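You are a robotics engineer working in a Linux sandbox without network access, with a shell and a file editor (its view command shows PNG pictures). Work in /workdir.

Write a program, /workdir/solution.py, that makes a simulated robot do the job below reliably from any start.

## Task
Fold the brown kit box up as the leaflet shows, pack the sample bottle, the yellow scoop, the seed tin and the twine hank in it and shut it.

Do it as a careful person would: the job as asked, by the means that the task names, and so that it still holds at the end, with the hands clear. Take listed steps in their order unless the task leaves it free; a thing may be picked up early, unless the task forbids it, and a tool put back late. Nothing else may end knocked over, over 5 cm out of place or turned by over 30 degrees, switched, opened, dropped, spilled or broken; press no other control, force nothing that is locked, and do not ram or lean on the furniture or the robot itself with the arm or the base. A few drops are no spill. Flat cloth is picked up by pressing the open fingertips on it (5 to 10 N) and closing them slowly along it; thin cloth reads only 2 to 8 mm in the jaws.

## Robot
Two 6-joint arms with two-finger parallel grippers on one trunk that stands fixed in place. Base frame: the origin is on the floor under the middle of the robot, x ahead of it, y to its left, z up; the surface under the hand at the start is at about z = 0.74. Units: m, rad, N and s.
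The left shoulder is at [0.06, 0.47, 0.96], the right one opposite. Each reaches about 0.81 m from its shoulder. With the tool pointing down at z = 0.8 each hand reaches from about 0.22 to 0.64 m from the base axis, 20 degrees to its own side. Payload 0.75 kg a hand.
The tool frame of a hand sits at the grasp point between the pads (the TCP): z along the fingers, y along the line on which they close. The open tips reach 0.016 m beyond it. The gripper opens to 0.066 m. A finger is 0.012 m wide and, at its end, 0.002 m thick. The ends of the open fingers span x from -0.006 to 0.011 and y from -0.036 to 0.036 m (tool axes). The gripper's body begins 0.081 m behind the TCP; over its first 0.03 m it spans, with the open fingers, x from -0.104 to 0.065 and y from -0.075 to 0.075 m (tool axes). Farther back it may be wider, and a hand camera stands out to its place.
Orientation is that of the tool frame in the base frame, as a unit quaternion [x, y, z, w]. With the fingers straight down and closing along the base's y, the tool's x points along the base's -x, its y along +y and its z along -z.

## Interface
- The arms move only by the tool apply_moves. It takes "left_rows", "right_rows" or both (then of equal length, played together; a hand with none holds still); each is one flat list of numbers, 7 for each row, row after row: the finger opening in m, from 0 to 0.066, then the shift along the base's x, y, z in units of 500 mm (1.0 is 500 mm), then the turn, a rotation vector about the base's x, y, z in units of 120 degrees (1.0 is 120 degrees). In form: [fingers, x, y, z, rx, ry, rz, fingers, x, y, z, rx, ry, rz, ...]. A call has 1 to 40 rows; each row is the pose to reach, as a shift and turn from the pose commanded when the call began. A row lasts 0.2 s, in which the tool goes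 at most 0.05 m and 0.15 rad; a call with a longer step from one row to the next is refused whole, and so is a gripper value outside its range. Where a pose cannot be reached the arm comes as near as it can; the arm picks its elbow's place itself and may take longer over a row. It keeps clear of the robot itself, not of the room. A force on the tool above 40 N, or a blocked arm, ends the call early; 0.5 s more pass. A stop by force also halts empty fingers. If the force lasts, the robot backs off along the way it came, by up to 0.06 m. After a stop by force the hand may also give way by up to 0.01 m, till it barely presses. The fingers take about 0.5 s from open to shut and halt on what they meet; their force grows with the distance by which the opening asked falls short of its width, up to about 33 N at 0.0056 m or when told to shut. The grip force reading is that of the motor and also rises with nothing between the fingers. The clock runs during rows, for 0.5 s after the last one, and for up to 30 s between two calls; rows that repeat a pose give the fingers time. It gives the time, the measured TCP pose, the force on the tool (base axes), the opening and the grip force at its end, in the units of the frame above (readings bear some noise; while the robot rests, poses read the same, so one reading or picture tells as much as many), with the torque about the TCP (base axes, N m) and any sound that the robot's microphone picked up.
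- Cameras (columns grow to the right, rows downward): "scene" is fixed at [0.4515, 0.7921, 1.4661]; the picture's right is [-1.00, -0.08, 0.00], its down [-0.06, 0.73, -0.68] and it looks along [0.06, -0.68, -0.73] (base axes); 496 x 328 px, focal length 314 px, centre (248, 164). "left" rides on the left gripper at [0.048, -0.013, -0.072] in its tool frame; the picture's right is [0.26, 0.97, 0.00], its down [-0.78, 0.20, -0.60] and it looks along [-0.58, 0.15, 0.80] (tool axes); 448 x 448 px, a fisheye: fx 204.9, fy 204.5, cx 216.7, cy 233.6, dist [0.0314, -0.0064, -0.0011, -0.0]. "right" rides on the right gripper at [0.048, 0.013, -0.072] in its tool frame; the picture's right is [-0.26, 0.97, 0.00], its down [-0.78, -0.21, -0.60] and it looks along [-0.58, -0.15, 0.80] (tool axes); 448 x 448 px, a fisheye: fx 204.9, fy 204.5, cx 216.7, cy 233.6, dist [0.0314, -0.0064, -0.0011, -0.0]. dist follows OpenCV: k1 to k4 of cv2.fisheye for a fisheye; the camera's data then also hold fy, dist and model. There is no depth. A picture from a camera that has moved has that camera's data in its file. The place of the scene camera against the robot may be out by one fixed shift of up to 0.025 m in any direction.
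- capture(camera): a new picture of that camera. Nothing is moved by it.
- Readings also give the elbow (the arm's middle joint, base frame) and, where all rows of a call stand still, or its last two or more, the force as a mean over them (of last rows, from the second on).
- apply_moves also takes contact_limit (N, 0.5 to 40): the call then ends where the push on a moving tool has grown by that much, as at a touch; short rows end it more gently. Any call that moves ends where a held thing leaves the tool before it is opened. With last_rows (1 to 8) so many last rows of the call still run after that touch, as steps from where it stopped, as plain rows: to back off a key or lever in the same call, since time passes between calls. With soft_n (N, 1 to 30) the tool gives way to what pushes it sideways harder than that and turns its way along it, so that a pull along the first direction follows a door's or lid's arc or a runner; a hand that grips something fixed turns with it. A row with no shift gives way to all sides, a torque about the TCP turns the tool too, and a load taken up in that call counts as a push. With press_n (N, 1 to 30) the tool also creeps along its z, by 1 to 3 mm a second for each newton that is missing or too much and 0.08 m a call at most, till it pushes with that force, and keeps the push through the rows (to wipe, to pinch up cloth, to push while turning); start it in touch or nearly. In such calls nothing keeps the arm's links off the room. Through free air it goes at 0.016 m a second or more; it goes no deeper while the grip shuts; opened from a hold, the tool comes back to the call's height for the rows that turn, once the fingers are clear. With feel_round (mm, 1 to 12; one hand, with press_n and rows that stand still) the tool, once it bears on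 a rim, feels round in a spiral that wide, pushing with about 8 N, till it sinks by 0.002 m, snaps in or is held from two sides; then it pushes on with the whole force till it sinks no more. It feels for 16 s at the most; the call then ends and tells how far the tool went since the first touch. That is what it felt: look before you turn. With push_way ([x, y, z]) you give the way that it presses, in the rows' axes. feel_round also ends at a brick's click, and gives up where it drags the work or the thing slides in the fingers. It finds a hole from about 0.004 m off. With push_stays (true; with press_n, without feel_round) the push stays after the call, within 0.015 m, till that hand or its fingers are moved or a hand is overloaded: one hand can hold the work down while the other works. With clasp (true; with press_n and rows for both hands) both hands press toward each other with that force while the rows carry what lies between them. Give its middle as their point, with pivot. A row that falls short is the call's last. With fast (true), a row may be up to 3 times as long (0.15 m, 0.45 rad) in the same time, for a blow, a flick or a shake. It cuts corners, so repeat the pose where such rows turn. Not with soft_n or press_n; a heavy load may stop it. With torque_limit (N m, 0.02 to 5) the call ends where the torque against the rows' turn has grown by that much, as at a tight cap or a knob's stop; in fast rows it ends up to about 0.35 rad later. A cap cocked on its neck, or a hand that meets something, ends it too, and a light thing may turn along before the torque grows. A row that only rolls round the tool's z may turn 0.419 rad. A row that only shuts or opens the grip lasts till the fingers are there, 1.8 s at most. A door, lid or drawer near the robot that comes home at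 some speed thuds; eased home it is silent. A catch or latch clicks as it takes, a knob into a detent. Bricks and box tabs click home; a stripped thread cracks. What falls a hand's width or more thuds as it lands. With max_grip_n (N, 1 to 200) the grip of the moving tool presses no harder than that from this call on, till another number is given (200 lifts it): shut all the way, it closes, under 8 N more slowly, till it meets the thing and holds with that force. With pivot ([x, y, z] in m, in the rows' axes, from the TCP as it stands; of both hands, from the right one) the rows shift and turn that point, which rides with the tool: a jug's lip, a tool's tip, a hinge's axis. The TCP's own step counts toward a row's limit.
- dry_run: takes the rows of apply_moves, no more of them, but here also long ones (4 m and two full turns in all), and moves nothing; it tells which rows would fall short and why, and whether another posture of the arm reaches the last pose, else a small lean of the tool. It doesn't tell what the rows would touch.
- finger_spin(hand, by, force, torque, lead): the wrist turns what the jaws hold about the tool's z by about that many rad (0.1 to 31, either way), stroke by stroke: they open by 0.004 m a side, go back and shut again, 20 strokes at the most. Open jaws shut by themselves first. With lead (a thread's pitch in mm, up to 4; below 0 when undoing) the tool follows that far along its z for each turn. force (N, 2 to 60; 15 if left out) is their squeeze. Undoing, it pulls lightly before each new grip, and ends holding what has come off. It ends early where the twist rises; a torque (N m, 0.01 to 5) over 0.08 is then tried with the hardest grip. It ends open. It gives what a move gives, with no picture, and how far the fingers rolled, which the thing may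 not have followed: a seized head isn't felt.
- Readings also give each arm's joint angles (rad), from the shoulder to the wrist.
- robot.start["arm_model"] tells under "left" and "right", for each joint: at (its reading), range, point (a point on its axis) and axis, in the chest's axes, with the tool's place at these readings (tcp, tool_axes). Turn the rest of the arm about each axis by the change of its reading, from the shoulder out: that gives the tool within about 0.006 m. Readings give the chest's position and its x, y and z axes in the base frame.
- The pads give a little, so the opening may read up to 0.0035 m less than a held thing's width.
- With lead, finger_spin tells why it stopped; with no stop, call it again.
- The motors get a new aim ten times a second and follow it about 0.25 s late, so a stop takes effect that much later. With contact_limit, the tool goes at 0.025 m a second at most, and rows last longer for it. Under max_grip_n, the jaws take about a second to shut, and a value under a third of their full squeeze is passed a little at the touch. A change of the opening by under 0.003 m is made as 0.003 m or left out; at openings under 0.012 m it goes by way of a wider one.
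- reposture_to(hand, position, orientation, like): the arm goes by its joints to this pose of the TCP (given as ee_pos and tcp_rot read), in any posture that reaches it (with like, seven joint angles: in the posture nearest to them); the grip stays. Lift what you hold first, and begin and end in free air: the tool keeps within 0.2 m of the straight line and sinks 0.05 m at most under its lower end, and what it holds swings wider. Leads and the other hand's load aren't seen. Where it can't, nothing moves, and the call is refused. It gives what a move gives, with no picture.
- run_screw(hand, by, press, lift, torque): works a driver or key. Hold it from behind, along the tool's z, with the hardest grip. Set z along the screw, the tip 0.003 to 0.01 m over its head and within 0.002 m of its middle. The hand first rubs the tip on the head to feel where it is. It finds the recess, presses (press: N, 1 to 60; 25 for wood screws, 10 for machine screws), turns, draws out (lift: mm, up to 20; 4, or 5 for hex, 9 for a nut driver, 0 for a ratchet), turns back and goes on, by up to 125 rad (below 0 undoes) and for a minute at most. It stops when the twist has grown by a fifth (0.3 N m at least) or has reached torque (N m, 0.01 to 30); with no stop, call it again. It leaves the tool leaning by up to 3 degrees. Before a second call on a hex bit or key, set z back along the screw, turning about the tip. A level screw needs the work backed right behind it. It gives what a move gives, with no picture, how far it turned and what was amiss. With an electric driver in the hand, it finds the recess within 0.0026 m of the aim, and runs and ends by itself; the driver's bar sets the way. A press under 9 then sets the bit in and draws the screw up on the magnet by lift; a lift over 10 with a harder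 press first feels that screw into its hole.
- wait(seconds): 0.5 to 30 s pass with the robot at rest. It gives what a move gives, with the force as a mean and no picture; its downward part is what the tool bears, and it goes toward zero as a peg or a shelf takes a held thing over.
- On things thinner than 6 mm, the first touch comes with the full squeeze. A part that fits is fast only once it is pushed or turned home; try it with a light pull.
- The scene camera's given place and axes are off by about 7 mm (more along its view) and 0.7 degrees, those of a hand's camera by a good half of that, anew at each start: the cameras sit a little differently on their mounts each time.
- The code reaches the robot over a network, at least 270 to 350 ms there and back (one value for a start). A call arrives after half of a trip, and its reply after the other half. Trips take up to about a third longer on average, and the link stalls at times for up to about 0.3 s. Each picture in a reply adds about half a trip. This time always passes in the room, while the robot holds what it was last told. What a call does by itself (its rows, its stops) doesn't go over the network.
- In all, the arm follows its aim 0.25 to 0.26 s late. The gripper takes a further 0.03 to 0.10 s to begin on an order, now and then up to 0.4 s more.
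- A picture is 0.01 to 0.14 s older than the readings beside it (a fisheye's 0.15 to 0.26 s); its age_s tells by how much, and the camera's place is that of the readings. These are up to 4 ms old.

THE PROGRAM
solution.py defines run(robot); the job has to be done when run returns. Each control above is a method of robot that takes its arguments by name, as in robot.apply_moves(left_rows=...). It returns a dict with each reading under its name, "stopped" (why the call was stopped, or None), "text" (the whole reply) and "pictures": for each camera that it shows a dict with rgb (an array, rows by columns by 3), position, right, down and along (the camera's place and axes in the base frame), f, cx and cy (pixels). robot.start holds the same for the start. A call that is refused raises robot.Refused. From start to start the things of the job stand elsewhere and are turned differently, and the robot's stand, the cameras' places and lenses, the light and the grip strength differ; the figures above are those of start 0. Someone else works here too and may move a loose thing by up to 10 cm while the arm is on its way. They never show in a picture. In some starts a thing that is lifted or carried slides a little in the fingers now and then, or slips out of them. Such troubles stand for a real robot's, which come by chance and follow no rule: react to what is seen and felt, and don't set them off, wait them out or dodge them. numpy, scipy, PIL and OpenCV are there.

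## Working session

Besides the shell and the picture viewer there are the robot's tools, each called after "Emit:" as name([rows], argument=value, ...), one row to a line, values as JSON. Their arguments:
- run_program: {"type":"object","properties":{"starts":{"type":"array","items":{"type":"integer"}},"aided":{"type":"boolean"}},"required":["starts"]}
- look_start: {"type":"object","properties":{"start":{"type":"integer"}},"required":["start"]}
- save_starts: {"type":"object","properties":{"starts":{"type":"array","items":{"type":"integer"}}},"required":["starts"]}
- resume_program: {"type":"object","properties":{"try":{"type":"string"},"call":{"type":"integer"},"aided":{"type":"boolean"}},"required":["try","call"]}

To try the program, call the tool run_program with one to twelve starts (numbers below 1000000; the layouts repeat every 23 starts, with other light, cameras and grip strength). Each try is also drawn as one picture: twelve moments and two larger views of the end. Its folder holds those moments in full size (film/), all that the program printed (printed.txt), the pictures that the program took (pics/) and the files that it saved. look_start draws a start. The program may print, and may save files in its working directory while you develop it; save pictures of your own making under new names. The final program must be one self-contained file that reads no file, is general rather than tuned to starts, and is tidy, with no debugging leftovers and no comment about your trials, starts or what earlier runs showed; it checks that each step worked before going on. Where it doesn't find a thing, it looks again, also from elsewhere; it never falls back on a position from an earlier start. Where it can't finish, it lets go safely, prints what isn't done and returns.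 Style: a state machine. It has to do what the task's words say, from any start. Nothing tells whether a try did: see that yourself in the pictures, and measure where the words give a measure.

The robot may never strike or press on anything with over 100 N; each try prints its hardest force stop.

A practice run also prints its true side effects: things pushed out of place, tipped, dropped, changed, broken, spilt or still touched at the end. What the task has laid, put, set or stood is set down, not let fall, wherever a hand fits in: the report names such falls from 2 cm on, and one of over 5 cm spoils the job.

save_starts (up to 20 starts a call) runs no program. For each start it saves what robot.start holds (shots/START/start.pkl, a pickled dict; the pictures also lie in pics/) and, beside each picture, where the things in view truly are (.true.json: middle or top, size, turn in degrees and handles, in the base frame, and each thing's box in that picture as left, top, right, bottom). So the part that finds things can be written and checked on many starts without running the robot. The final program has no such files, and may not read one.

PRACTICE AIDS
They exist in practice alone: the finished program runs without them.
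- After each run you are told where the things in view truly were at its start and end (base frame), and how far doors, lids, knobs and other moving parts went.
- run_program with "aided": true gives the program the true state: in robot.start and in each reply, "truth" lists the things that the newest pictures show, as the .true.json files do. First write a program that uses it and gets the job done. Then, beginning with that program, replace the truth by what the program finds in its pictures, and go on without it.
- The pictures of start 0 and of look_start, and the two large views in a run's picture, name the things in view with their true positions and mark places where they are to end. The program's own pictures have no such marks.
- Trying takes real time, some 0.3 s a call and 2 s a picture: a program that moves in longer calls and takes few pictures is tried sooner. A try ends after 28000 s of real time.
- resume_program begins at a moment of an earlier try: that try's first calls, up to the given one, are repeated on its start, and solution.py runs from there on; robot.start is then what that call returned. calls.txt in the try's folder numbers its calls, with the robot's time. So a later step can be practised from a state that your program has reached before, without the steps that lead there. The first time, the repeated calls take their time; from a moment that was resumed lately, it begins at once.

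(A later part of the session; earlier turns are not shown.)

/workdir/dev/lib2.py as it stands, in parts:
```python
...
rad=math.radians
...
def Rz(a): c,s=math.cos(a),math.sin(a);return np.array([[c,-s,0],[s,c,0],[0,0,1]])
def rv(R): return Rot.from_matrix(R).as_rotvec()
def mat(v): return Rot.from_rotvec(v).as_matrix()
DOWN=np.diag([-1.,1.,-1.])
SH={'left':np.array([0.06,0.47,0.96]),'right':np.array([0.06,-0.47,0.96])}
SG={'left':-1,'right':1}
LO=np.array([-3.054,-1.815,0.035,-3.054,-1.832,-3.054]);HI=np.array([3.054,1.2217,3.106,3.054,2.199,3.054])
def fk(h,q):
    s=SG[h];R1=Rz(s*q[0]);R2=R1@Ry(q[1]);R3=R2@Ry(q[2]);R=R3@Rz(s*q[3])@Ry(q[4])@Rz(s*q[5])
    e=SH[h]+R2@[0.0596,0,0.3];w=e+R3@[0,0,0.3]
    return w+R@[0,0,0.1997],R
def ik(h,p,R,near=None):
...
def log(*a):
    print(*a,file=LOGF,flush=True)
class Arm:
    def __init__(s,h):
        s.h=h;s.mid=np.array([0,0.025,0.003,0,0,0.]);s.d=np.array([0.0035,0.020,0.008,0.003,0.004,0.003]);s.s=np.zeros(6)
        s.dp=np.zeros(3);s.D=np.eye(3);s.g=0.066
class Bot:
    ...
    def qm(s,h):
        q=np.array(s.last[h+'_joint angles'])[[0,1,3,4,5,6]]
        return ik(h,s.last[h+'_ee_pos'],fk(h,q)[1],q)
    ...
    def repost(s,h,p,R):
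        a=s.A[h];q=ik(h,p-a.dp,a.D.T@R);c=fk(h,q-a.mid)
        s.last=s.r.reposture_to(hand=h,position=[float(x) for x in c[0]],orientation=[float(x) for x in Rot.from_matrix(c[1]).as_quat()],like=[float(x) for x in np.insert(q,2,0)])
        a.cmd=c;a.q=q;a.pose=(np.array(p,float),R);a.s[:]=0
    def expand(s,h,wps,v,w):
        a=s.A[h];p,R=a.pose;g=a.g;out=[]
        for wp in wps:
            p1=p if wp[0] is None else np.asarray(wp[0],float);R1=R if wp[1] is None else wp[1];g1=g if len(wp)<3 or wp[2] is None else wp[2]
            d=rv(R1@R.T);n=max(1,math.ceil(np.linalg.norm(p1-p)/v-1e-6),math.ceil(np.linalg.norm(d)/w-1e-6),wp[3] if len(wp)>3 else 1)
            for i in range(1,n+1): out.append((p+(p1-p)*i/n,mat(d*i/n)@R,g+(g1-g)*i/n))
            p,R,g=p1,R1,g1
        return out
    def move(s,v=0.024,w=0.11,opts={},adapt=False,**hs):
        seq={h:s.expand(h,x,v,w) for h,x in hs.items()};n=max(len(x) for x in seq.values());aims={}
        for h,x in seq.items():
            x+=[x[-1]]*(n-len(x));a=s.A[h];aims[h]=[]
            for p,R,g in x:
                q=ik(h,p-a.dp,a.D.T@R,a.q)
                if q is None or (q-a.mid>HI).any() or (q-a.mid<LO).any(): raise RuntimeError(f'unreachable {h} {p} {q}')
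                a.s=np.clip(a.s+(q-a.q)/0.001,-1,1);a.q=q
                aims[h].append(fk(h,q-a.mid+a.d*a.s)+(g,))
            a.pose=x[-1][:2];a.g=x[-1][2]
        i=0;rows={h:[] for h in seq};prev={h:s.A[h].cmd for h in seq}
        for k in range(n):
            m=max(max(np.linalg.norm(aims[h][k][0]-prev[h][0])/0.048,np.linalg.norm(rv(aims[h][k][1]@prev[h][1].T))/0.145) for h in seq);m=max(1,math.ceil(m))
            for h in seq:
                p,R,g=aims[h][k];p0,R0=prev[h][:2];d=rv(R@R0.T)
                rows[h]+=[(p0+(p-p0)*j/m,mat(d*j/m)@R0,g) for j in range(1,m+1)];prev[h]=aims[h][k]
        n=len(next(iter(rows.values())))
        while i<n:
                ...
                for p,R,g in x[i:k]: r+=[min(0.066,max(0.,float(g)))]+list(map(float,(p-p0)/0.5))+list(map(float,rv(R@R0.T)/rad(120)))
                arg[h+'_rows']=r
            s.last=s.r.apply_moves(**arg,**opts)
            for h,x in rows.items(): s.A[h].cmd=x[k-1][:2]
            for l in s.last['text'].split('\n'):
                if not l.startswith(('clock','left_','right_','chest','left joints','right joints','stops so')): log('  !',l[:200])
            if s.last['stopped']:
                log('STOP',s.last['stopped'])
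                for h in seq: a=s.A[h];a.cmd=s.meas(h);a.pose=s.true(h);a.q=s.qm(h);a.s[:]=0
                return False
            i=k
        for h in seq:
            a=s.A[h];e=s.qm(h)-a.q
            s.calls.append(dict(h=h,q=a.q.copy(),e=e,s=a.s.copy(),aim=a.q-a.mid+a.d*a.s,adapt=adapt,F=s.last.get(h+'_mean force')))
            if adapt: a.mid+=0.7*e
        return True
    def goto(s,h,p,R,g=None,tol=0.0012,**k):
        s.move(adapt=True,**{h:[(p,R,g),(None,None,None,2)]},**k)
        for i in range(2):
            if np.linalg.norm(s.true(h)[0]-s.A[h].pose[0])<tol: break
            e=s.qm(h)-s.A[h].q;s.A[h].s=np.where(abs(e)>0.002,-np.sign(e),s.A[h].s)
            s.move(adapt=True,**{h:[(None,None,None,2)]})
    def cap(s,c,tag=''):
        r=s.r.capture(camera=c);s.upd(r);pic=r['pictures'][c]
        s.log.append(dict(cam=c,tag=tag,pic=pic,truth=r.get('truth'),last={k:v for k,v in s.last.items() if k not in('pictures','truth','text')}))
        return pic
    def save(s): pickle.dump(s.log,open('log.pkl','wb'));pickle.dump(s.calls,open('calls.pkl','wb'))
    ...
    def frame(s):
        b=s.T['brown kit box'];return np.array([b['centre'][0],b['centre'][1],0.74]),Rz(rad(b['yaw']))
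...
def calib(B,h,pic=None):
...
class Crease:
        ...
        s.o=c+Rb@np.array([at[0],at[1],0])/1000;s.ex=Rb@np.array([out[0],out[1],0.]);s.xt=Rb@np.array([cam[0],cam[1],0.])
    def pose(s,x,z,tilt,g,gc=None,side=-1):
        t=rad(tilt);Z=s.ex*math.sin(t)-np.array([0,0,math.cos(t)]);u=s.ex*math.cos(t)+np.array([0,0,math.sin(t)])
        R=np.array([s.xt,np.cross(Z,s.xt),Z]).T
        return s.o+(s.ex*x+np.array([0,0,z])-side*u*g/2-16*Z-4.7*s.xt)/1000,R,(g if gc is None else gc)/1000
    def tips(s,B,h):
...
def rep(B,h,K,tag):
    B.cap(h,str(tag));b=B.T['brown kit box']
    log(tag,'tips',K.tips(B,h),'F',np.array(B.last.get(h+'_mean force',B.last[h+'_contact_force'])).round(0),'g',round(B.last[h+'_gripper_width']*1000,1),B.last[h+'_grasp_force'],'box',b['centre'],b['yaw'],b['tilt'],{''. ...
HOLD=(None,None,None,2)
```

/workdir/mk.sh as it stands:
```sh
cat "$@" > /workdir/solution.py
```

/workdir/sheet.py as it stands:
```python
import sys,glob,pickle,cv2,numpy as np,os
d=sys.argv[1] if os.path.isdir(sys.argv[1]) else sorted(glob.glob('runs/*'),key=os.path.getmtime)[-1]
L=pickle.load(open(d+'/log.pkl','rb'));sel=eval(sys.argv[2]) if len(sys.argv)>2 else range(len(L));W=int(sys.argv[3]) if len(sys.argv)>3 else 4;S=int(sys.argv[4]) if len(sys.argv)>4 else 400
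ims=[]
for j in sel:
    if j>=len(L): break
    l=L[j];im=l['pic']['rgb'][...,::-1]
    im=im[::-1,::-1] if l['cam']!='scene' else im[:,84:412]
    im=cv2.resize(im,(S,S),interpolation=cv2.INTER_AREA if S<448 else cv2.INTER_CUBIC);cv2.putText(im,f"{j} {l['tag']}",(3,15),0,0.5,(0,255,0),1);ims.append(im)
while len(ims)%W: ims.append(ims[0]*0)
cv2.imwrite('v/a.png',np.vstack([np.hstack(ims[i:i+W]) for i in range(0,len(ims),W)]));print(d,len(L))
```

```bash
cd /workdir; cat > t.py <<'E'
import pickle,glob
exec(open('dev/lib2.py').read())
def jac(h,q,pt=None):
    p,R=fk(h,q);J=np.zeros((6,6))
    for i in range(6):
        e=np.zeros(6);e[i]=1e-5;p1,R1=fk(h,q+e);J[:3,i]=(p1-p)/1e-5;J[3:,i]=rv(R1@R.T)/1e-5
    return J
A=[];b=[];E=[]
for f in glob.glob('runs/01[012]*/calls.pkl'):
    for c in pickle.load(open(f,'rb')):
        if c['F'] is None: continue
        q=c['q']+c['e'];e=q-c['aim'];G=np.linalg.inv(jac(c['h'],q).T)[:3]
        A.append(np.c_[G*e,G]);b.append(c['F']);E.append(e)
A=np.array(A);b=np.array(b);print(A.shape)
r=least_squares(lambda x:(A@x-b).ravel(),np.zeros(12),loss='cauchy',f_scale=1);print(r.x.round(2),np.median(abs(r.fun)),np.percentile(abs(r.fun),[75,90]))
print(np.std(E,0))
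L=pickle.load(open('runs/012_start16/log.pkl','rb'));print(L[4]['last'])
E
python3 t.py; sed -n 1,12p runs/012_start16/calls.txt | cut -c1-200; python3 sheet.py - "[3,4,5,7,19,20]" 3 448
```

```text
(80, 3, 12)
[109.69  22.92  65.52   7.03 -24.96   2.04   2.32  -1.09  -1.84  -2.3    0.65  -2.46] 4.495212070511783 [10.4866 15.0484]
[0.0044 0.0505 0.012  0.0172 0.0449 0.0223]
{'stopped': None, 'clock': 20.1, 'left_ee_pos': [0.5014, 0.3181, 0.7569], 'left_tcp_rot': [0.599, 0.8, 0.003, -0.019], 'left_contact_force': [15.9, -3.3, -0.5], 'left_mean force': [15.54, -3.01, 0.46], 'left_moment': [0.17, 0.41, -0.02], 'left_gripper_width': 0.0546, 'left_grasp_force': 0.0, 'left_joint angles': [0.339, 0.717, 0.0, 1.543, -0.023, 0.918, -0.934], 'left_elbow': [0.2881, 0.39, 1.147], 'right_ee_pos': [0.3498, -0.2498, 0.9479], 'right_tcp_rot': [-0.001, 1.0, -0.004, -0.004], 'right_contact_force': [10.0, 8.3, 0.5], 'right_mean force': [10.51, 8.94, 0.33], 'right_moment': [-0.27, 0.24, -0.02], 'right_gripper_width': 0.066, 'right_grasp_force': 0.0, 'right_joint angles': [0.651, 0.087, 0.0, 1.845, -0.002, 1.22, 0.649], 'right_elbow': [0.1279, -0.4181, 1.254], "left joints allow a turn about the tool's z of": [2.094, -4.014], 'chest position': [-0.0001, 0.0001, 0.9602], 'chest axes': [[1.0, 0.0, 0.0001], [0.0, 1.0, 0.0], [-0.0001, 0.0, 1.0]]}
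1 0.2 s capture
2 1.9 s reposture_to
3 3.2 s reposture_to
4 6.8 s apply_moves
5 8.0 s apply_moves
6 8.3 s capture
7 11.2 s apply_moves
8 12.4 s apply_moves
9 12.7 s capture
10 14.3 s apply_moves
11 15.7 s apply_moves
12 17.6 s apply_moves
runs/012_start16 43
```

View /workdir/v/a.png

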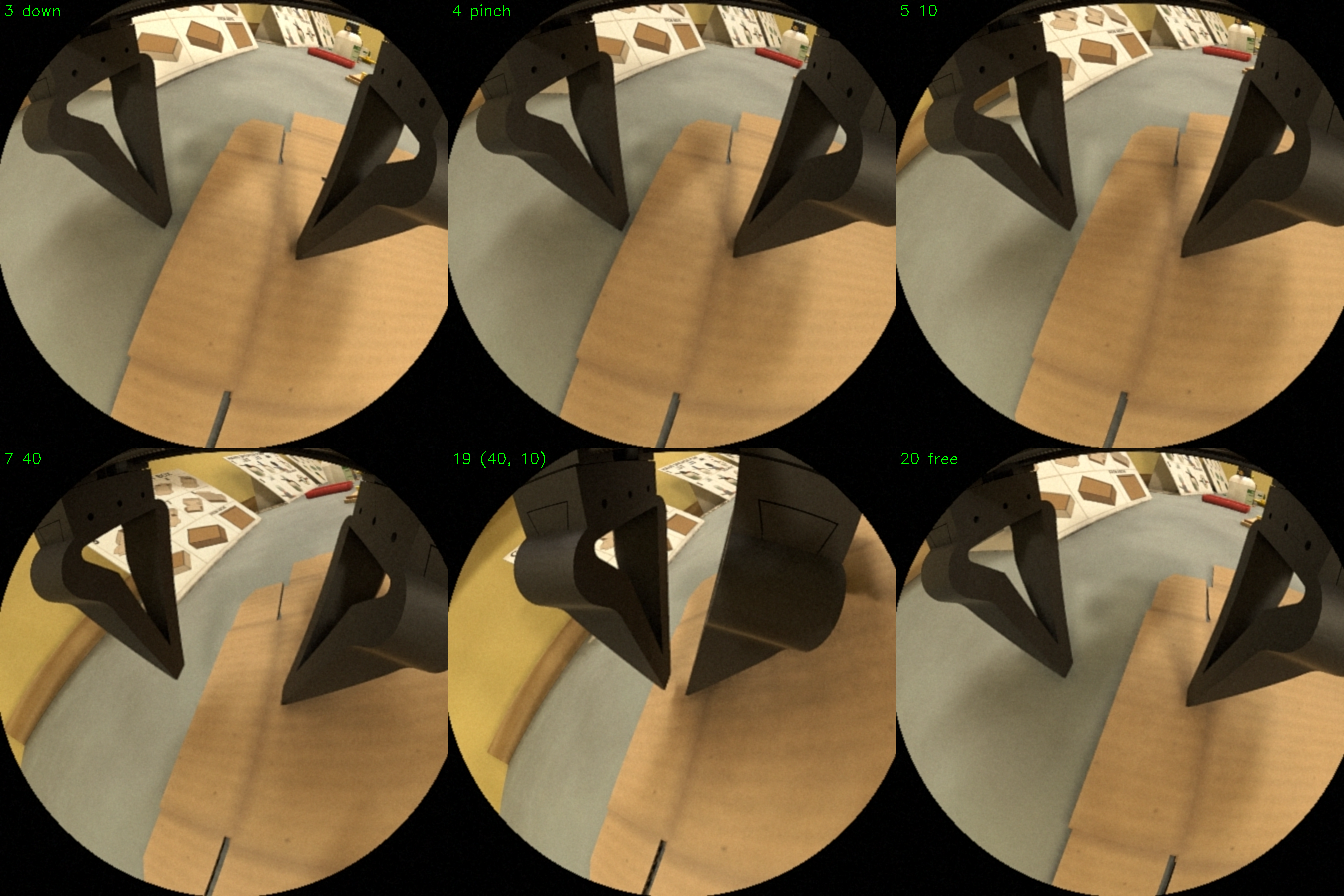

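```bash
cd /workdir; cat > dev/e6.py <<'E'
def run(robot):
    B=Bot(robot);rng=np.random.default_rng(int(abs(robot.start['left_ee_pos'][0])*1e4));D=[]
    B.repost('right',np.array([0.38,-0.27,0.95]),DOWN);B.repost('left',np.array([0.38,0.27,0.95]),DOWN)
    for a in B.A.values(): a.mid[:]=0;a.d[:]=0
    for i in range(16):
        T={}
        for h,s in (('left',1),('right',-1)):
            while 1:
                p=np.array([rng.uniform(.32,.52),s*rng.uniform(.13,.4),rng.uniform(.88,.93)]);R=mat(np.r_[rng.uniform(-.6,.6,2),0])@Rz(rng.uniform(-1.5,1.5)-s*0.5)@DOWN;q=ik(h,p,R)
                if q is not None and (q<HI-.2).all() and (q>LO+.2).all() and q[4]>.4 and (p-.2*R[:,2])[0]>.28 and s*(p-.2*R[:,2])[1]>.13: break
            T[h]=q
        for j in range(3):
            prev={h:B.qm(h) for h in T}
            if j: T={h:q+rng.choice([-1,1],6)*[.04,.07,.05,.05,.05,.05] for h,q in T.items()}
            try: ok=B.move(v=0.04,w=0.14,**{h:[fk(h,q),(None,None,None,2)] for h,q in T.items()})
            except RuntimeError: break
            for h in T: D.append(dict(h=h,j=j,aim=T[h],q=B.qm(h),prev=prev[h],F=B.last[h+'_mean force'],M=B.last[h+'_moment'],ok=ok and 'out of reach' not in B.last['text']))
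    pickle.dump(D,open('id.pkl','wb'))
E
sh mk.sh dev/lib2.py dev/e6.py
```

```text
(no output)
```

Emit:
run_program(starts=[16,1,2,8])

```text
start 16: the program ran to its end; ended at 115 s after 50 calls; force stops 0; side effects: none; picture: runs/013_start16/film.png
truly, at the start (base frame, m): brown kit box middle [0.385, 0.281, 0.741], turned 21.0 degrees; sample bottle middle [0.349, -0.15, 0.759], turned -8.0 degrees; brown kit box inside top [0.384, 0.283, 0.743], turned 21.0 degrees; yellow scoop middle [0.454, -0.164, 0.759], turned -8.0 degrees; seed tin middle [0.329, -0.233, 0.759], turned -8.0 degrees; twine hank middle [0.437, -0.248, 0.759], turned -8.0 degrees; brown kit box front wall middle [0.416, 0.198, 0.741], turned to -0.0 degrees (shut 90.0, open 0.0); brown kit box wall top middle [0.425, 0.175, 0.741], turned to -0.0 degrees (shut 90.0, open 0.0); brown kit box inner wall middle [0.433, 0.152, 0.741], turned to -0.0 degrees (shut 90.0, open 0.0); brown kit box left front ear middle [0.302, 0.153, 0.741], turned to -0.0 degrees (shut 90.0, open 0.0); brown kit box left side middle [0.269, 0.237, 0.741], turned to 0.0 degrees (shut 90.0, open 0.0); goods board middle [0.389, -0.201, 0.748], turned -8.0 degrees; brown kit box right front ear middle [0.532, 0.24, 0.741], turned to -0.0 degrees (shut 90.0, open 0.0); brown kit box back wall middle [0.353, 0.364, 0.741], turned to -0.0 degrees (shut 90.0, open 0.0); brown kit box right side middle [0.5, 0.325, 0.741], turned to 0.0 degrees (shut 90.0, open 0.0); brown kit box left back ear middle [0.239, 0.319, 0.741], turned to 0.0 degrees (shut 90.0, open 0.0)
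truly, at the end (base frame, m): brown kit box middle [0.385, 0.281, 0.741], turned 21.0 degrees; sample bottle middle [0.349, -0.15, 0.759], turned -8.0 degrees; brown kit box inside top [0.384, 0.283, 0.743], turned 21.0 degrees; yellow scoop middle [0.454, -0.164, 0.759], turned -8.0 degrees; seed tin middle [0.329, -0.233, 0.759], turned -8.0 degrees; twine hank middle [0.437, -0.248, 0.759], turned -8.0 degrees; brown kit box wall top middle [0.425, 0.175, 0.741], turned to -0.0 degrees (shut 90.0, open 0.0); brown kit box inner wall middle [0.433, 0.152, 0.741], turned to -0.0 degrees (shut 90.0, open 0.0); brown kit box front wall middle [0.416, 0.198, 0.741], turned to -0.0 degrees (shut 90.0, open 0.0); goods board middle [0.389, -0.201, 0.748], turned -8.0 degrees; brown kit box left front ear middle [0.302, 0.153, 0.741], turned to -0.0 degrees (shut 90.0, open 0.0); brown kit box right front ear middle [0.532, 0.24, 0.741], turned to -0.0 degrees (shut 90.0, open 0.0); brown kit box left side middle [0.269, 0.237, 0.741], turned to 0.0 degrees (shut 90.0, open 0.0); brown kit box right side middle [0.5, 0.325, 0.741], turned to 0.0 degrees (shut 90.0, open 0.0); brown kit box back wall middle [0.353, 0.364, 0.741], turned to -0.0 degrees (shut 90.0, open 0.0); brown kit box left back ear middle [0.239, 0.319, 0.741], turned to 0.0 degrees (shut 90.0, open 0.0)
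truly, parts that move: brown kit box front wall turns from 90 (shut) to 0 (open) degrees: -0 at the start, -0 to -0 on the way, -0 at the end; brown kit box wall top turns from 90 (shut) to 0 (open) degrees: -0 at the start, -0 to -0 on the way, -0 at the end; brown kit box inner wall turns from 90 (shut) to 0 (open) degrees: -0 at the start, -0 to -0 on the way, -0 at the end; brown kit box left front ear turns from 90 (shut) to 0 (open) degrees: -0 at the start, -0 to -0 on the way, -0 at the end; brown kit box left side turns from 90 (shut) to 0 (open) degrees: 0 at the start, 0 to 0 on the way, 0 at the end; brown kit box right front ear turns from 90 (shut) to 0 (open) degrees: -0 at the start, -0 to -0 on the way, -0 at the end; brown kit box back wall turns from 90 (shut) to 0 (open) degrees: -0 at the start, -0 to -0 on the way, -0 at the end; brown kit box right side turns from 90 (shut) to 0 (open) degrees: 0 at the start, 0 to 0 on the way, 0 at the end

start 1: the program ran to its end; ended at 116 s after 51 calls; force stops 0; side effects: none; picture: runs/013_start1/film.png
truly, at the start (base frame, m): brown kit box middle [0.434, 0.327, 0.741], turned 26.0 degrees; sample bottle middle [0.506, -0.09, 0.759], turned -125.0 degrees; brown kit box inside top [0.433, 0.329, 0.743], turned 26.0 degrees; yellow scoop middle [0.445, -0.178, 0.759], turned -125.0 degrees; seed tin middle [0.441, -0.035, 0.759], turned -125.0 degrees; twine hank middle [0.378, -0.125, 0.759], turned -125.0 degrees; brown kit box left front ear middle [0.364, 0.192, 0.741], turned to -0.0 degrees (shut 90.0, open 0.0); brown kit box left side middle [0.324, 0.273, 0.741], turned to 0.0 degrees (shut 90.0, open 0.0); brown kit box front wall middle [0.473, 0.248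, 0.741], turned to -0.0 degrees (shut 90.0, open 0.0); brown kit box wall top middle [0.484, 0.226, 0.741], turned to -0.0 degrees (shut 90.0, open 0.0); brown kit box inner wall middle [0.495, 0.204, 0.741], turned to -0.0 degrees (shut 90.0, open 0.0); goods board middle [0.442, -0.103, 0.748], turned -125.0 degrees; brown kit box left back ear middle [0.285, 0.352, 0.741], turned to 0.0 degrees (shut 90.0, open 0.0); brown kit box back wall middle [0.395, 0.406, 0.741], turned to -0.0 degrees (shut 90.0, open 0.0); brown kit box right front ear middle [0.584, 0.3, 0.741], turned to -0.0 degrees (shut 90.0, open 0.0); brown kit box right side middle [0.545, 0.381, 0.741], turned to 0.0 degrees (shut 90.0, open 0.0)
truly, at the end (base frame, m): brown kit box middle [0.434, 0.327, 0.741], turned 26.0 degrees; sample bottle middle [0.506, -0.09, 0.759], turned -125.0 degrees; brown kit box inside top [0.433, 0.329, 0.743], turned 26.0 degrees; yellow scoop middle [0.445, -0.178, 0.759], turned -125.0 degrees; seed tin middle [0.441, -0.035, 0.759], turned -125.0 degrees; twine hank middle [0.378, -0.125, 0.759], turned -125.0 degrees; brown kit box left front ear middle [0.364, 0.192, 0.741], turned to -0.0 degrees (shut 90.0, open 0.0); brown kit box left side middle [0.324, 0.273, 0.741], turned to 0.0 degrees (shut 90.0, open 0.0); brown kit box front wall middle [0.473, 0.248, 0.741], turned to -0.0 degrees (shut 90.0, open 0.0); brown kit box wall top middle [0.484, 0.226, 0.741], turned to -0.0 degrees (shut 90.0, open 0.0); brown kit box inner wall middle [0.495, 0.204, 0.741], turned to -0.0 degrees (shut 90.0, open 0.0); brown kit box left back ear middle [0.285, 0.352, 0.741], turned to 0.0 degrees (shut 90.0, open 0.0); brown kit box back wall middle [0.395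, 0.406, 0.741], turned to -0.0 degrees (shut 90.0, open 0.0); lock ring middle [0.604, -0.53, 0.899], turned -90.0 degrees; dosing cup middle [0.604, -0.53, 0.925], turned -90.0 degrees; red tray middle [0.614, -0.34, 0.752], turned -90.0 degrees
truly, parts that move: brown kit box left front ear turns from 90 (shut) to 0 (open) degrees: -0 at the start, -0 to -0 on the way, -0 at the end; brown kit box left side turns from 90 (shut) to 0 (open) degrees: 0 at the start, 0 to 0 on the way, 0 at the end; brown kit box front wall turns from 90 (shut) to 0 (open) degrees: -0 at the start, -0 to -0 on the way, -0 at the end; brown kit box wall top turns from 90 (shut) to 0 (open) degrees: -0 at the start, -0 to -0 on the way, -0 at the end; brown kit box inner wall turns from 90 (shut) to 0 (open) degrees: -0 at the start, -0 to -0 on the way, -0 at the end; brown kit box left back ear turns from 90 (shut) to 0 (open) degrees: 0 at the start, 0 to 0 on the way, 0 at the end; brown kit box back wall turns from 90 (shut) to 0 (open) degrees: -0 at the start, -0 to -0 on the way, -0 at the end; brown kit box right front ear turns from 90 (shut) to 0 (open) degrees: -0 at the start, -0 to -0 on the way, -0 at the end

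start 2: the program ran to its end; ended at 108 s after 50 calls; force stops 0; side effects: none; picture: runs/013_start2/film.png
truly, at the start (base frame, m): brown kit box middle [0.433, 0.102, 0.741], turned 13.0 degrees; sample bottle middle [0.531, -0.285, 0.759], turned -177.0 degrees; brown kit box inside top [0.433, 0.104, 0.743], turned 13.0 degrees; yellow scoop middle [0.424, -0.291, 0.759], turned -177.0 degrees; seed tin middle [0.534, -0.199, 0.759], turned -177.0 degrees; twine hank middle [0.425, -0.206, 0.759], turned -177.0 degrees; goods board middle [0.482, -0.242, 0.748], turned -177.0 degrees; brown kit box left side middle [0.313, 0.074, 0.741], turned to 0.0 degrees (shut 90.0, open 0.0); brown kit box left front ear middle [0.333, -0.014, 0.741], turned to -0.0 degrees (shut 90.0, open 0.0); brown kit box left back ear middle [0.294, 0.16, 0.741], turned to 0.0 degrees (shut 90.0, open 0.0); brown kit box front wall middle [0.453, 0.016, 0.741], turned to -0.0 degrees (shut 90.0, open 0.0); brown kit box wall top middle [0.458, -0.008, 0.741], turned to -0.0 degrees (shut 90.0, open 0.0); brown kit box inner wall middle [0.464, -0.032, 0.741], turned to -0.0 degrees (shut 90.0, open 0.0); brown kit box back wall middle [0.413, 0.188, 0.741], turned to -0.0 degrees (shut 90.0, open 0.0); brown kit box left lid wing middle [0.284, 0.246, 0.741], turned to 0.0 degrees (shut 90.0, open 0.0); red tray middle [0.664, -0.44, 0.752], turned -90.0 degrees
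truly, at the end (base frame, m): brown kit box middle [0.433, 0.102, 0.741], turned 13.0 degrees; sample bottle middle [0.531, -0.285, 0.759], turned -177.0 degrees; brown kit box inside top [0.433, 0.104, 0.743], turned 13.0 degrees; yellow scoop middle [0.424, -0.291, 0.759], turned -177.0 degrees; seed tin middle [0.534, -0.199, 0.759], turned -177.0 degrees; twine hank middle [0.425, -0.206, 0.759], turned -177.0 degrees; goods board middle [0.482, -0.242, 0.748], turned -177.0 degrees; brown kit box inner wall middle [0.464, -0.032, 0.741], turned to -0.0 degrees (shut 90.0, open 0.0); brown kit box wall top middle [0.458, -0.008, 0.741], turned to -0.0 degrees (shut 90.0, open 0.0); brown kit box lid middle [0.395, 0.269, 0.741], turned to -0.0 degrees (shut 90.0, open 0.0); brown kit box left front ear middle [0.333, -0.014, 0.741], turned to -0.0 degrees (shut 90.0, open 0.0); brown kit box lid flap middle [0.377, 0.346, 0.741], turned to 0.0 degrees (shut 90.0, open 0.0); brown kit box back wall middle [0.413, 0.188, 0.741], turned to -0.0 degrees (shut 90.0, open 0.0); brown kit box right lid wing middle [0.504, 0.297, 0.741], turned to 0.0 degrees (shut 90.0, open 0.0); brown kit box front wall middle [0.453, 0.016, 0.741], turned to -0.0 degrees (shut 90.0, open 0.0); brown kit box right back ear middle [0.533, 0.215, 0.741], turned to 0.0 degrees (shut 90.0, open 0.0)
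truly, parts that move: brown kit box left side turns from 90 (shut) to 0 (open) degrees: 0 at the start, 0 to 0 on the way, 0 at the end; brown kit box left front ear turns from 90 (shut) to 0 (open) degrees: -0 at the start, -0 to -0 on the way, -0 at the end; brown kit box left back ear turns from 90 (shut) to 0 (open) degrees: 0 at the start, 0 to 0 on the way, 0 at the end; brown kit box front wall turns from 90 (shut) to 0 (open) degrees: -0 at the start, -0 to -0 on the way, -0 at the end; brown kit box wall top turns from 90 (shut) to 0 (open) degrees: -0 at the start, -0 to -0 on the way, -0 at the end; brown kit box inner wall turns from 90 (shut) to 0 (open) degrees: -0 at the start, -0 to -0 on the way, -0 at the end; brown kit box back wall turns from 90 (shut) to 0 (open) degrees: -0 at the start, -0 to -0 on the way, -0 at the end; brown kit box left lid wing turns from 90 (shut) to 0 (open) degrees: 0 at the start, 0 to 0 on the way, 0 at the end

start 8: the program ran to its end; ended at 110 s after 50 calls; force stops 0; side effects: none; picture: runs/013_start8/film.png
truly, at the start (base frame, m): brown kit box middle [0.485, 0.174, 0.741], turned -22.0 degrees; sample bottle middle [0.558, -0.217, 0.759], turned -115.0 degrees; brown kit box inside top [0.485, 0.176, 0.743], turned -22.0 degrees; yellow scoop middle [0.514, -0.314, 0.759], turned -115.0 degrees; seed tin middle [0.484, -0.174, 0.759], turned -115.0 degrees; twine hank middle [0.438, -0.274, 0.759], turned -115.0 degrees; brown kit box left front ear middle [0.337, 0.136, 0.741], turned to -0.0 degrees (shut 90.0, open 0.0); brown kit box inner wall middle [0.434, 0.046, 0.741], turned to -0.0 degrees (shut 90.0, open 0.0); brown kit box wall top middle [0.443, 0.069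, 0.741], turned to -0.0 degrees (shut 90.0, open 0.0); brown kit box front wall middle [0.452, 0.092, 0.741], turned to -0.0 degrees (shut 90.0, open 0.0); brown kit box left side middle [0.37, 0.22, 0.741], turned to 0.0 degrees (shut 90.0, open 0.0); brown kit box right front ear middle [0.566, 0.045, 0.741], turned to -0.0 degrees (shut 90.0, open 0.0); goods board middle [0.498, -0.241, 0.748], turned -115.0 degrees; brown kit box left back ear middle [0.403, 0.301, 0.741], turned to 0.0 degrees (shut 90.0, open 0.0); brown kit box back wall middle [0.517, 0.256, 0.741], turned to -0.0 degrees (shut 90.0, open 0.0); brown kit box right side middle [0.599, 0.129, 0.741], turned to 0.0 degrees (shut 90.0, open 0.0)
truly, at the end (base frame, m): brown kit box middle [0.485, 0.174, 0.741], turned -22.0 degrees; sample bottle middle [0.558, -0.217, 0.759], turned -115.0 degrees; brown kit box inside top [0.485, 0.176, 0.743], turned -22.0 degrees; yellow scoop middle [0.514, -0.314, 0.759], turned -115.0 degrees; seed tin middle [0.484, -0.174, 0.759], turned -115.0 degrees; twine hank middle [0.438, -0.274, 0.759], turned -115.0 degrees; goods board middle [0.498, -0.241, 0.748], turned -115.0 degrees; brown kit box left lid wing middle [0.444, 0.378, 0.741], turned to 0.0 degrees (shut 90.0, open 0.0); brown kit box left back ear middle [0.403, 0.301, 0.741], turned to 0.0 degrees (shut 90.0, open 0.0); brown kit box lid middle [0.548, 0.333, 0.741], turned to -0.0 degrees (shut 90.0, open 0.0); brown kit box back wall middle [0.517, 0.256, 0.741], turned to -0.0 degrees (shut 90.0, open 0.0); brown kit box left side middle [0.37, 0.22, 0.741], turned to 0.0 degrees (shut 90.0, open 0.0); brown kit box lid flap middle [0.577, 0.406, 0.741], turned to 0.0 degrees (shut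 90.0, open 0.0); brown kit box left front ear middle [0.337, 0.136, 0.741], turned to -0.0 degrees (shut 90.0, open 0.0); brown kit box right lid wing middle [0.654, 0.294, 0.741], turned to 0.0 degrees (shut 90.0, open 0.0); brown kit box right back ear middle [0.631, 0.21, 0.741], turned to 0.0 degrees (shut 90.0, open 0.0)
truly, parts that move: brown kit box left front ear turns from 90 (shut) to 0 (open) degrees: -0 at the start, -0 to -0 on the way, -0 at the end; brown kit box inner wall turns from 90 (shut) to 0 (open) degrees: -0 at the start, -0 to -0 on the way, -0 at the end; brown kit box wall top turns from 90 (shut) to 0 (open) degrees: -0 at the start, -0 to -0 on the way, -0 at the end; brown kit box front wall turns from 90 (shut) to 0 (open) degrees: -0 at the start, -0 to -0 on the way, -0 at the end; brown kit box left side turns from 90 (shut) to 0 (open) degrees: 0 at the start, 0 to 0 on the way, 0 at the end; brown kit box right front ear turns from 90 (shut) to 0 (open) degrees: -0 at the start, -0 to -0 on the way, -0 at the end; brown kit box left back ear turns from 90 (shut) to 0 (open) degrees: 0 at the start, 0 to 0 on the way, 0 at the end; brown kit box back wall turns from 90 (shut) to 0 (open) degrees: -0 at the start, -0 to -0 on the way, -0 at the end
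```

```bash
cd /workdir; cat > t.py <<'E'
import pickle,glob
exec(open('dev/lib2.py').read())
def jac(h,q,pt=None):
    p,R=fk(h,q);J=np.zeros((6,6))
    for i in range(6):
        e=np.zeros(6);e[i]=1e-5;p1,R1=fk(h,q+e);J[:3,i]=(p1-p)/1e-5;J[3:,i]=rv(R1@R.T)/1e-5
    return J
for f in sorted(glob.glob('runs/*/id.pkl')):
  D=pickle.load(open(f,'rb'))
  for h in SH:
    d=[x for x in D if x['h']==h and x['ok'] and x['j']];e=np.array([x['q']-x['aim'] for x in d]);t=np.array([jac(h,x['q']).T@np.r_[x['F'],x['M']] for x in d]);s=np.sign([x['q']-x['prev'] for x in d])
    K=[np.polyfit(e[:,j],t[:,j],1) for j in range(6)]
    fr=[np.linalg.lstsq(np.c_[s[:,j]*0+1,-s[:,j]],e[:,j],rcond=None)[0] for j in range(6)];sd=[np.std(e[:,j]-fr[j][0]+fr[j][1]*s[:,j]) for j in range(6)]
    print(f[5:16],h[0],len(d),'K',[int(k[0]) for k in K],'t0',[round(float(k[1]),1) for k in K],'mid',(np.array(fr)[:,0]*1000).round(1),'d',(np.array(fr)[:,1]*1000).round(1),'sd',(np.array(sd)*1000).round(1))
E
python3 t.py
```

```text
013_start1/ l 32 K [50, 77, 275, 41, 20, 7] t0 [0.1, -0.5, -1.1, -0.1, 0.6, 0.0] mid [ 0.  23.4  7.1 -0.1 -0.3 -0.7] d [ 2.6 20.5  6.7  2.2  3.4  3.4] sd [1.8 4.3 5.2 2.5 4.4 2.8]
013_start1/ r 32 K [64, 59, 200, 25, 17, 2] t0 [0.1, -1.0, -2.1, -0.0, -1.0, 0.0] mid [-0.  20.   6.6  0.1 -1.  -1.7] d [ 2.8 19.1  5.   1.4  4.7  2.5] sd [1.8 4.2 5.8 4.  4.5 3.7]
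013_start16 l 32 K [40, 44, 245, 17, -28, 4] t0 [-0.1, -0.7, -1.7, 0.1, -0.5, 0.0] mid [-0.6 22.2  6.4 -1.6 -0.7 -0.5] d [ 3.  18.9  8.   3.5  3.7  3.1] sd [2.3 5.5 7.4 3.1 4.7 4.2]
013_start16 r 32 K [71, 53, 203, 4, -21, 3] t0 [-0.3, -1.0, -1.9, 0.1, -1.0, 0.0] mid [ 0.3 21.3  6.3 -0.6  1.5 -0. ] d [ 2.5 18.5  7.6  3.3  4.3  2.7] sd [2.6 5.3 6.4 3.6 5.8 4. ]
013_start2/ l 32 K [-9, 56, 223, 42, 59, 5] t0 [0.1, -1.1, -1.5, -0.0, -0.5, -0.0] mid [ 0.3 22.1  5.3  0.2 -1.   0.2] d [ 1.9 18.9  5.1  2.4  3.5  2.9] sd [2.4 4.6 4.8 2.5 4.5 3.7]
013_start2/ r 32 K [124, 36, 364, 9, 98, 4] t0 [0.3, -0.2, -2.1, -0.1, 0.1, 0.0] mid [ 0.4 20.5  6.3 -0.5 -0.2 -1.2] d [ 3.3 17.8  7.4  3.2  2.6  2.8] sd [1.8 4.8 3.7 4.  3.4 4. ]
013_start8/ l 32 K [22, 35, 257, -1, -17, 1] t0 [-0.0, -0.3, -1.5, 0.0, -0.5, 0.0] mid [ 0.4 21.5  5.3  0.3  0.7 -2.2] d [ 2.7 20.   7.5  3.5  3.6  5.2] sd [3.5 8.2 6.6 4.6 4.8 5.4]
013_start8/ r 32 K [25, 46, 227, 46, 14, 0] t0 [0.2, -0.4, -0.8, 0.0, -0.1, 0.0] mid [-0.2 22.8  4.7 -1.2 -0.3  0.5] d [ 2.1 17.9  5.9  1.7  3.   1.5] sd [3.  7.6 7.3 3.7 4.7 5.6]
```

```bash
cd /workdir; cat > t2.py <<'E'
exec(open('t.py').read().split('for f in sorted')[0])
D=pickle.load(open('runs/013_start8/id.pkl','rb'));h='left'
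d=[x for x in D if x['h']==h]
mid=np.array([0,22,6,0,0,0])/1e3;dd=np.array([2.7,19.5,7,3,3.6,3.3])/1e3
for x in d[:27]:
    s=np.sign(x['q']-x['prev']);e=x['q']-x['aim'];r=e-mid+dd*s;J=jac(h,x['q']);t=J.T@np.r_[x['F'],x['M']]
    print(x['j'],''.join('+' if a>0 else '-' for a in s),(e*1000).round(0).astype(int),'tau',t.round(1),'cart',(J@r*1000).round(0).astype(int))
E
python3 t2.py
```

```text
0 +++-+- [-2 34  1  6  0  5] tau [ 0.8  0.1 -4.2 -0.4 -2.5  0.1] cart [ -3   1 -10  18  31   3]
1 ++-++- [-3 -2 14 -2 -5  2] tau [-1.1  0.5  4.1  0.2  2.   0.1] cart [ 0  0  1 -3 -3 -1]
2 +-+++- [ 3 30  5 -4 -7  8] tau [ 0.5  0.2 -3.8 -0.5 -2.9  0. ] cart [-1 -1  2 -5 -9 -3]
0 -+-+-+ [ 3 11 -8 -8  9 -3] tau [-0.1 -1.5 -2.2  0.6 -0.3 -0.1] cart [ 5 -2  1 -1 -8 -5]
1 +++-++ [-3  0  3 -4 -3 -3] tau [-0.3 -1.6 -1.3  0.4 -0.3  0. ] cart [-1  2  0  5 -1 -4]
2 ++--++ [ -4   2  15   1 -10  -7] tau [ 1.   0.6  4.  -0.8  2.   0. ] cart [ 1  1 -1  0 -7  0]
0 ++--++ [-1  2 15  6 -5 -4] tau [-1.6  1.5  4.9  0.5  3.4 -0. ] cart [-1 -1 -1 -2  2 -3]
1 --++-- [ 3 47 -4 -4  8  3] tau [ 1.8 -0.3 -4.9 -0.3 -3.9 -0. ] cart [ 0  0 -2  5  4  1]
2 +--++- [-4 48 10  1  5  2] tau [-0.3  3.6  2.   0.2 -0.3  0. ] cart [-1  1 -3  5 12  3]
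0 -+++-- [2 6 6 2 6 2] tau [ 0.1 -0.2  2.4  0.1  2.1 -0. ] cart [-2  2 -5  5 14  1]
1 -+---+ [ 4 11  3  0 12 -3] tau [-0.6  1.4  5.   0.2  3.7  0.1] cart [ 0  0 -1  6  3 -1]
2 +-++-- [  0  61 -18  -2  15   1] tau [ 0.2 -0.4 -5.3 -0.3 -3.9 -0. ] cart [ 0 -2 -6  9 12 -3]
0 --+++- [ 5 40 -8 -5 -2 11] tau [-0.6  0.  -4.1  0.3 -3.3  0. ] cart [ 2 -1  2  4 -5  2]
1 +++--+ [-5  6 -7  0  1 -5] tau [-0.4 -1.8 -1.5  0.3  0.2 -0. ] cart [ 2  1 -1  1 -6  0]
2 --+-++ [ 0 53 -8 -2 -5 -6] tau [-0.6  0.3 -4.3  0.3 -3.4 -0. ] cart [ 2  2 -3  3  2 -2]
0 +----- [-6 44 -1  7  1  1] tau [ 1.7  0.6 -4.2 -0.5 -3.1  0.1] cart [  3  -3   2 -12  -6   2]
1 +--+-+ [-5 43 15 -2  4 -5] tau [-0.1  3.3  1.9  0.5  0.  -0.1] cart [ 0  1 -2  3  4  2]
2 -++--- [ 0  3 -6  8  4 -2] tau [ 0.6 -2.3 -2.  -0.4 -0.1  0. ] cart [ 1  0  1 -5  1  1]
0 --++-+ [ 5 42 -4 -8  6  5] tau [-0.6  0.4 -4.2  0.4 -2.8 -0. ] cart [0 0 0 4 1 3]
1 --+-+- [ 6 47 -5  2 -6  7] tau [-0.7  0.3 -4.3  0.4 -3.2  0. ] cart [ 1 -1 -1  1  0  1]
2 -+-++- [ 3  6 12 -8 -4  0] tau [ 1.3  0.9  4.3 -0.4  2.3 -0. ] cart [ 0  1 -2  4  0 -5]
0 ++--++ [ 0 -6 23  0 -1  5] tau [-0.5  2.   5.8  0.1  4.   0. ] cart [-3  1  1  4  2  5]
1 +++--- [ 3 -5 13 -2 -2 12] tau [-0.  -2.7 -2.2 -0.1 -0.5  0.1] cart [-3 -1  0  3 -3  0]
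2 --+-++ [ 3 50 -4  8 -1 -3] tau [ 0.7 -0.3 -5.3 -0.  -4.6  0. ] cart [-1  0 -4  1 10  3]
0 --++-+ [ 7 36  2 -5 -7 -2] tau [-0.9  0.4 -3.6  0.6 -2.  -0. ] cart [  1   0   1   2 -12   2]
1 ++---+ [ -2   2  20   7  -4 -14] tau [ 0.7  0.4  3.7 -0.6  2.2  0. ] cart [-1  0 -2  0 -4 -3]
2 -++-+- [ 2 -2  2  1 -9 -1] tau [-0.  -1.6 -1.5  0.6 -0.3  0.1] cart [ 0  1  0  1 -8 -3]
```

```bash
cd /workdir; cat > t2.py <<'E'
exec(open('t.py').read().split('for f in sorted')[0])
for f in sorted(glob.glob('runs/*/id.pkl')):
  D=pickle.load(open(f,'rb'))
  for h in SH:
    d=[x for x in D if x['h']==h and x['ok'] and x['j']];A=[];b=[]
    for x in d:
        G=np.linalg.inv(jac(h,x['q']).T)[:3];s=np.sign(x['q']-x['prev']);A.append(np.c_[-G*s,G]);b.append(x['F'])
    A=np.array(A);b=np.array(b);r=least_squares(lambda x:(A@x-b).ravel(),np.zeros(12),loss='soft_l1');print(f[5:16],h[0],r.x.round(2),np.std(r.fun).round(2))
X=[];Y=[]
for f in sorted(glob.glob('runs/*/id.pkl')):
  for x in pickle.load(open(f,'rb')):
    if x['ok'] and x['j']:
        s=np.sign(x['q']-x['prev']);q=x['q'];u=q[1]+0.196;p=q[1]+q[2]
        X.append(np.r_[1,s,np.sin(u),np.sin(p),fk(x['h'],q)[1][:2,2]@[np.cos(SG[x['h']]*q[0]),np.sin(SG[x['h']]*q[0])],s[1]*np.sin(u)]);Y.append(x['q']-x['aim'])
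X=np.array(X);Y=np.array(Y)*1000;w=np.linalg.lstsq(X,Y,rcond=None)[0];print(w.T.round(1));r=Y-X@w;print(r.std(0).round(1));print(np.corrcoef(r.T).round(2))
E
python3 t2.py
```

```text
013_start1/ l [ 0.22  2.38  1.83  0.21  0.37  0.03  0.01  0.81  0.34  0.03  0.05 -0.02] 0.72
013_start1/ r [ 0.26  2.27  1.33 -0.01  0.32  0.04 -0.2   0.55  0.1   0.14 -0.1   0.19] 0.69
013_start16 l [ 0.22  2.41  1.7  -0.02  0.27 -0.03  0.03  0.75  0.24  0.02  0.04 -0.04] 1.05
013_start16 r [ 0.23  2.26  1.52  0.15  0.27  0.    0.03  0.64  0.15 -0.08 -0.09 -0.05] 0.44
013_start2/ l [ 0.15  2.27  1.27  0.14  0.22 -0.   -0.25  0.55  0.04  0.16 -0.17  0.24] 0.75
013_start2/ r [ 0.26  2.31  1.67  0.1   0.27  0.03  0.08  0.74  0.24 -0.02  0.03 -0.08] 0.54
013_start8/ l [ 0.23  2.36  1.62  0.15  0.26  0.01  0.03  0.76  0.23 -0.14 -0.01 -0.05] 0.67
013_start8/ r [ 0.23  2.1   1.65  0.03  0.26  0.   -0.04  0.63  0.26  0.05  0.08  0.05] 0.72
[[  0.9  -2.6  -1.2  -0.    0.4   0.   -0.1   1.   -1.6   0.6   1.8]
 [  2.4   0.4 -13.8  -0.2  -0.5   0.2   0.3  21.5   9.1   5.1  -9.6]
 [ -0.3  -0.3   0.8  -6.7   0.3  -0.2  -0.6  -7.   11.3  -2.9   0. ]
 [ -0.2  -0.5   0.5  -0.   -2.7  -0.2   0.   -2.9   1.8   0.2  -1.2]
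 [ -2.5  -0.2   0.7  -0.1   0.1  -3.4   0.4   2.6   1.6   6.1  -1.7]
 [  0.2   0.4  -2.    0.7   0.2  -0.   -2.9   2.6  -2.9  -0.8   2.9]]
[2.5 4.  6.  3.6 4.4 4.3]
[[ 1.    0.06 -0.09 -0.2   0.02  0.63]
 [ 0.06  1.   -0.73 -0.01  0.29  0.05]
 [-0.09 -0.73  1.   -0.03 -0.7  -0.1 ]
 [-0.2  -0.01 -0.03  1.   -0.   -0.47]
 [ 0.02  0.29 -0.7  -0.    1.    0.03]
 [ 0.63  0.05 -0.1  -0.47  0.03  1.  ]]
```

```bash
cd /workdir
python3 - <<'E'
s=open('/workdir/dev/lib2.py').read()
s=s.replace("s.mid=np.array([0,0.025,0.003,0,0,0.]);s.d=np.array([0.0035,0.020,0.008,0.003,0.004,0.003])","s.mid=np.array([0,0.022,0.006,0,0,0.]);s.d=np.array([0.0026,0.019,0.0067,0.0027,0.0034,0.0029]);s.w=np.zeros(6)")
s=s.replace("LOGF=","""KJ=np.array([88,121,240,48,82,10.])
def jac(h,q):
    p,R=fk(h,q);J=np.zeros((6,6))
    for i in range(6):
        e=np.zeros(6);e[i]=1e-5;p1,R1=fk(h,q+e);J[:3,i]=(p1-p)/1e-5;J[3:,i]=rv(R1@R.T)/1e-5
    return J
LOGF=""")
s=s.replace("g=a.g;out=[]","g=a.g;out=[];W=a.w")
s=s.replace("for i in range(1,n+1): out.append((p+(p1-p)*i/n,mat(d*i/n)@R,g+(g1-g)*i/n))\n            p,R,g=p1,R1,g1",
"W1=wp[4] if len(wp)>4 else W if wp[0] is None else np.zeros(6)\n            for i in range(1,n+1): out.append((p+(p1-p)*i/n,mat(d*i/n)@R,g+(g1-g)*i/n,W+(W1-W)*i/n))\n            p,R,g,W=p1,R1,g1,W1")
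s=s.replace("for p,R,g in x:\n                q=ik","for p,R,g,W in x:\n                q=ik")
s=s.replace("fk(h,q-a.mid+a.d*a.s)+(g,)","fk(h,q-a.mid+a.d*a.s+jac(h,q).T@W/KJ)+(g,)")
s=s.replace("a.g=x[-1][2]","a.g=x[-1][2];a.w=x[-1][3]")
s=s.replace("a.q=s.qm(h);a.s[:]=0\n                return False","a.q=s.qm(h);a.s[:]=0;a.w=np.zeros(6)\n                raise Stop()")
s=s.replace("class Arm:","class Stop(Exception): pass\nclass Arm:")
s=s.replace("def goto(s,h,p,R,g=None,tol=0.0012,**k):","def goto(s,h,p,R,g=None,n=1,W=None,tol=0.0015,**k):")
s=s.replace("if adapt: a.mid+=0.7*e","if adapt: a.mid+=0.6*e")
s=s.replace("def pose(s,x,z,tilt,g,gc=None,side=-1):","def pose(s,x,z,tilt,g,gc=None,side=-1,N=0,n=1):")
s=s.replace("        return s.o+(s.ex*x+np.array([0,0,z])-side*u*g/2-16*Z-4.7*s.xt)/1000,R,(g if gc is None else gc)/1000",
"        arm=(side*u*g/2+16*Z+4.7*s.xt)/1000;F=np.array([0,0,-N])\n        return s.o+(s.ex*x+np.array([0,0,z]))/1000-arm,R,(g if gc is None else gc)/1000,n,np.r_[F,np.cross(arm,F)]")
s+='''def run(robot):
    B=Bot(robot)
    try: job(B)
    except Exception:
        import traceback;log(traceback.format_exc()[-600:])
    B.save()
'''
open('/workdir/dev/lib2.py','w').write(s)
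E
cat > dev/e5.py <<'E'
def job(B):
    B.cap('scene');c,Rb=B.frame();h='left'
    B.repost('right',np.array([0.35,-0.25,0.95]),DOWN);B.repost(h,np.array([0.40,0.25,0.93]),DOWN)
    R0=Rb@Rz(rad(-90))@DOWN
    B.goto(h,c+[0,0,0.07],R0);calib(B,h)
    for sg,sq,N in ((1,4,10),(-1,4,10)):
        c,Rb=B.frame();K=Crease(c,Rb,(sg*101.5,0),(sg,0),(0,1));d=16;L=43.5;name=('right' if sg>0 else 'left')+' side'
        B.goto(h,*K.pose(-d,22,-2.3,66))
        if sg==1: calib(B,h)
        B.goto(h,*K.pose(-d,7,-2.3,66))
        B.move(v=0.004,left=[K.pose(-d,3,-2.3,66),K.pose(-d,3,-2.3,66,N=N,n=2),HOLD]);rep(B,h,K,'down')
        B.move(left=[K.pose(-d,3,-2.5,d+L,d+L-sq,N=N,n=4),HOLD]);rep(B,h,K,'pinch')
        def arc(th,e=0,sq=sq):
            x=L*math.cos(rad(th))+d;y=L*math.sin(rad(th))-2.5;r=math.hypot(x,y);g=math.sqrt(r*r-e*e)-e*0.14
            return K.pose(-d,3,math.degrees(math.atan2(y,x)-math.asin(e/r)),g,g-sq,N=N)
        for th in (10,25,40,55):
            B.move(w=0.05,left=[arc(t) for t in (th-10,th-5,th)]+[HOLD]);rep(B,h,K,th)
        B.move(left=[K.pose(-d,3,35,66,N=5,n=3),K.pose(-d,3,0,66,N=5),HOLD]);rep(B,h,K,'free')
        th0=B.T[name]['now'];e=L*math.sin(rad(th0))-2
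        if th0>5:
            for th in (th0+5,45,65,80):
                B.move(w=0.06,left=[arc(t,e,sq=1) for t in (th-5,th)]+[HOLD]);rep(B,h,K,round(th))
            B.move(left=[K.pose(-d,3,35,66,N=5,n=3),K.pose(-d,3,0,66,N=5),HOLD]);rep(B,h,K,'free')
        if B.T[name]['now']>35:
          for t,g in ((20,25),(30,15),(40,10),(50,8)):
            B.move(w=0.08,left=[K.pose(-d,3,t,g,N=6,n=6),HOLD]);rep(B,h,K,(t,g))
            B.move(left=[K.pose(-d,3,0,60,N=5,n=3),HOLD]);rep(B,h,K,'free')
        B.move(left=[K.pose(-d,70,0,60)])
E
sh mk.sh dev/lib2.py dev/e5.py
```

```text
(no output)
```

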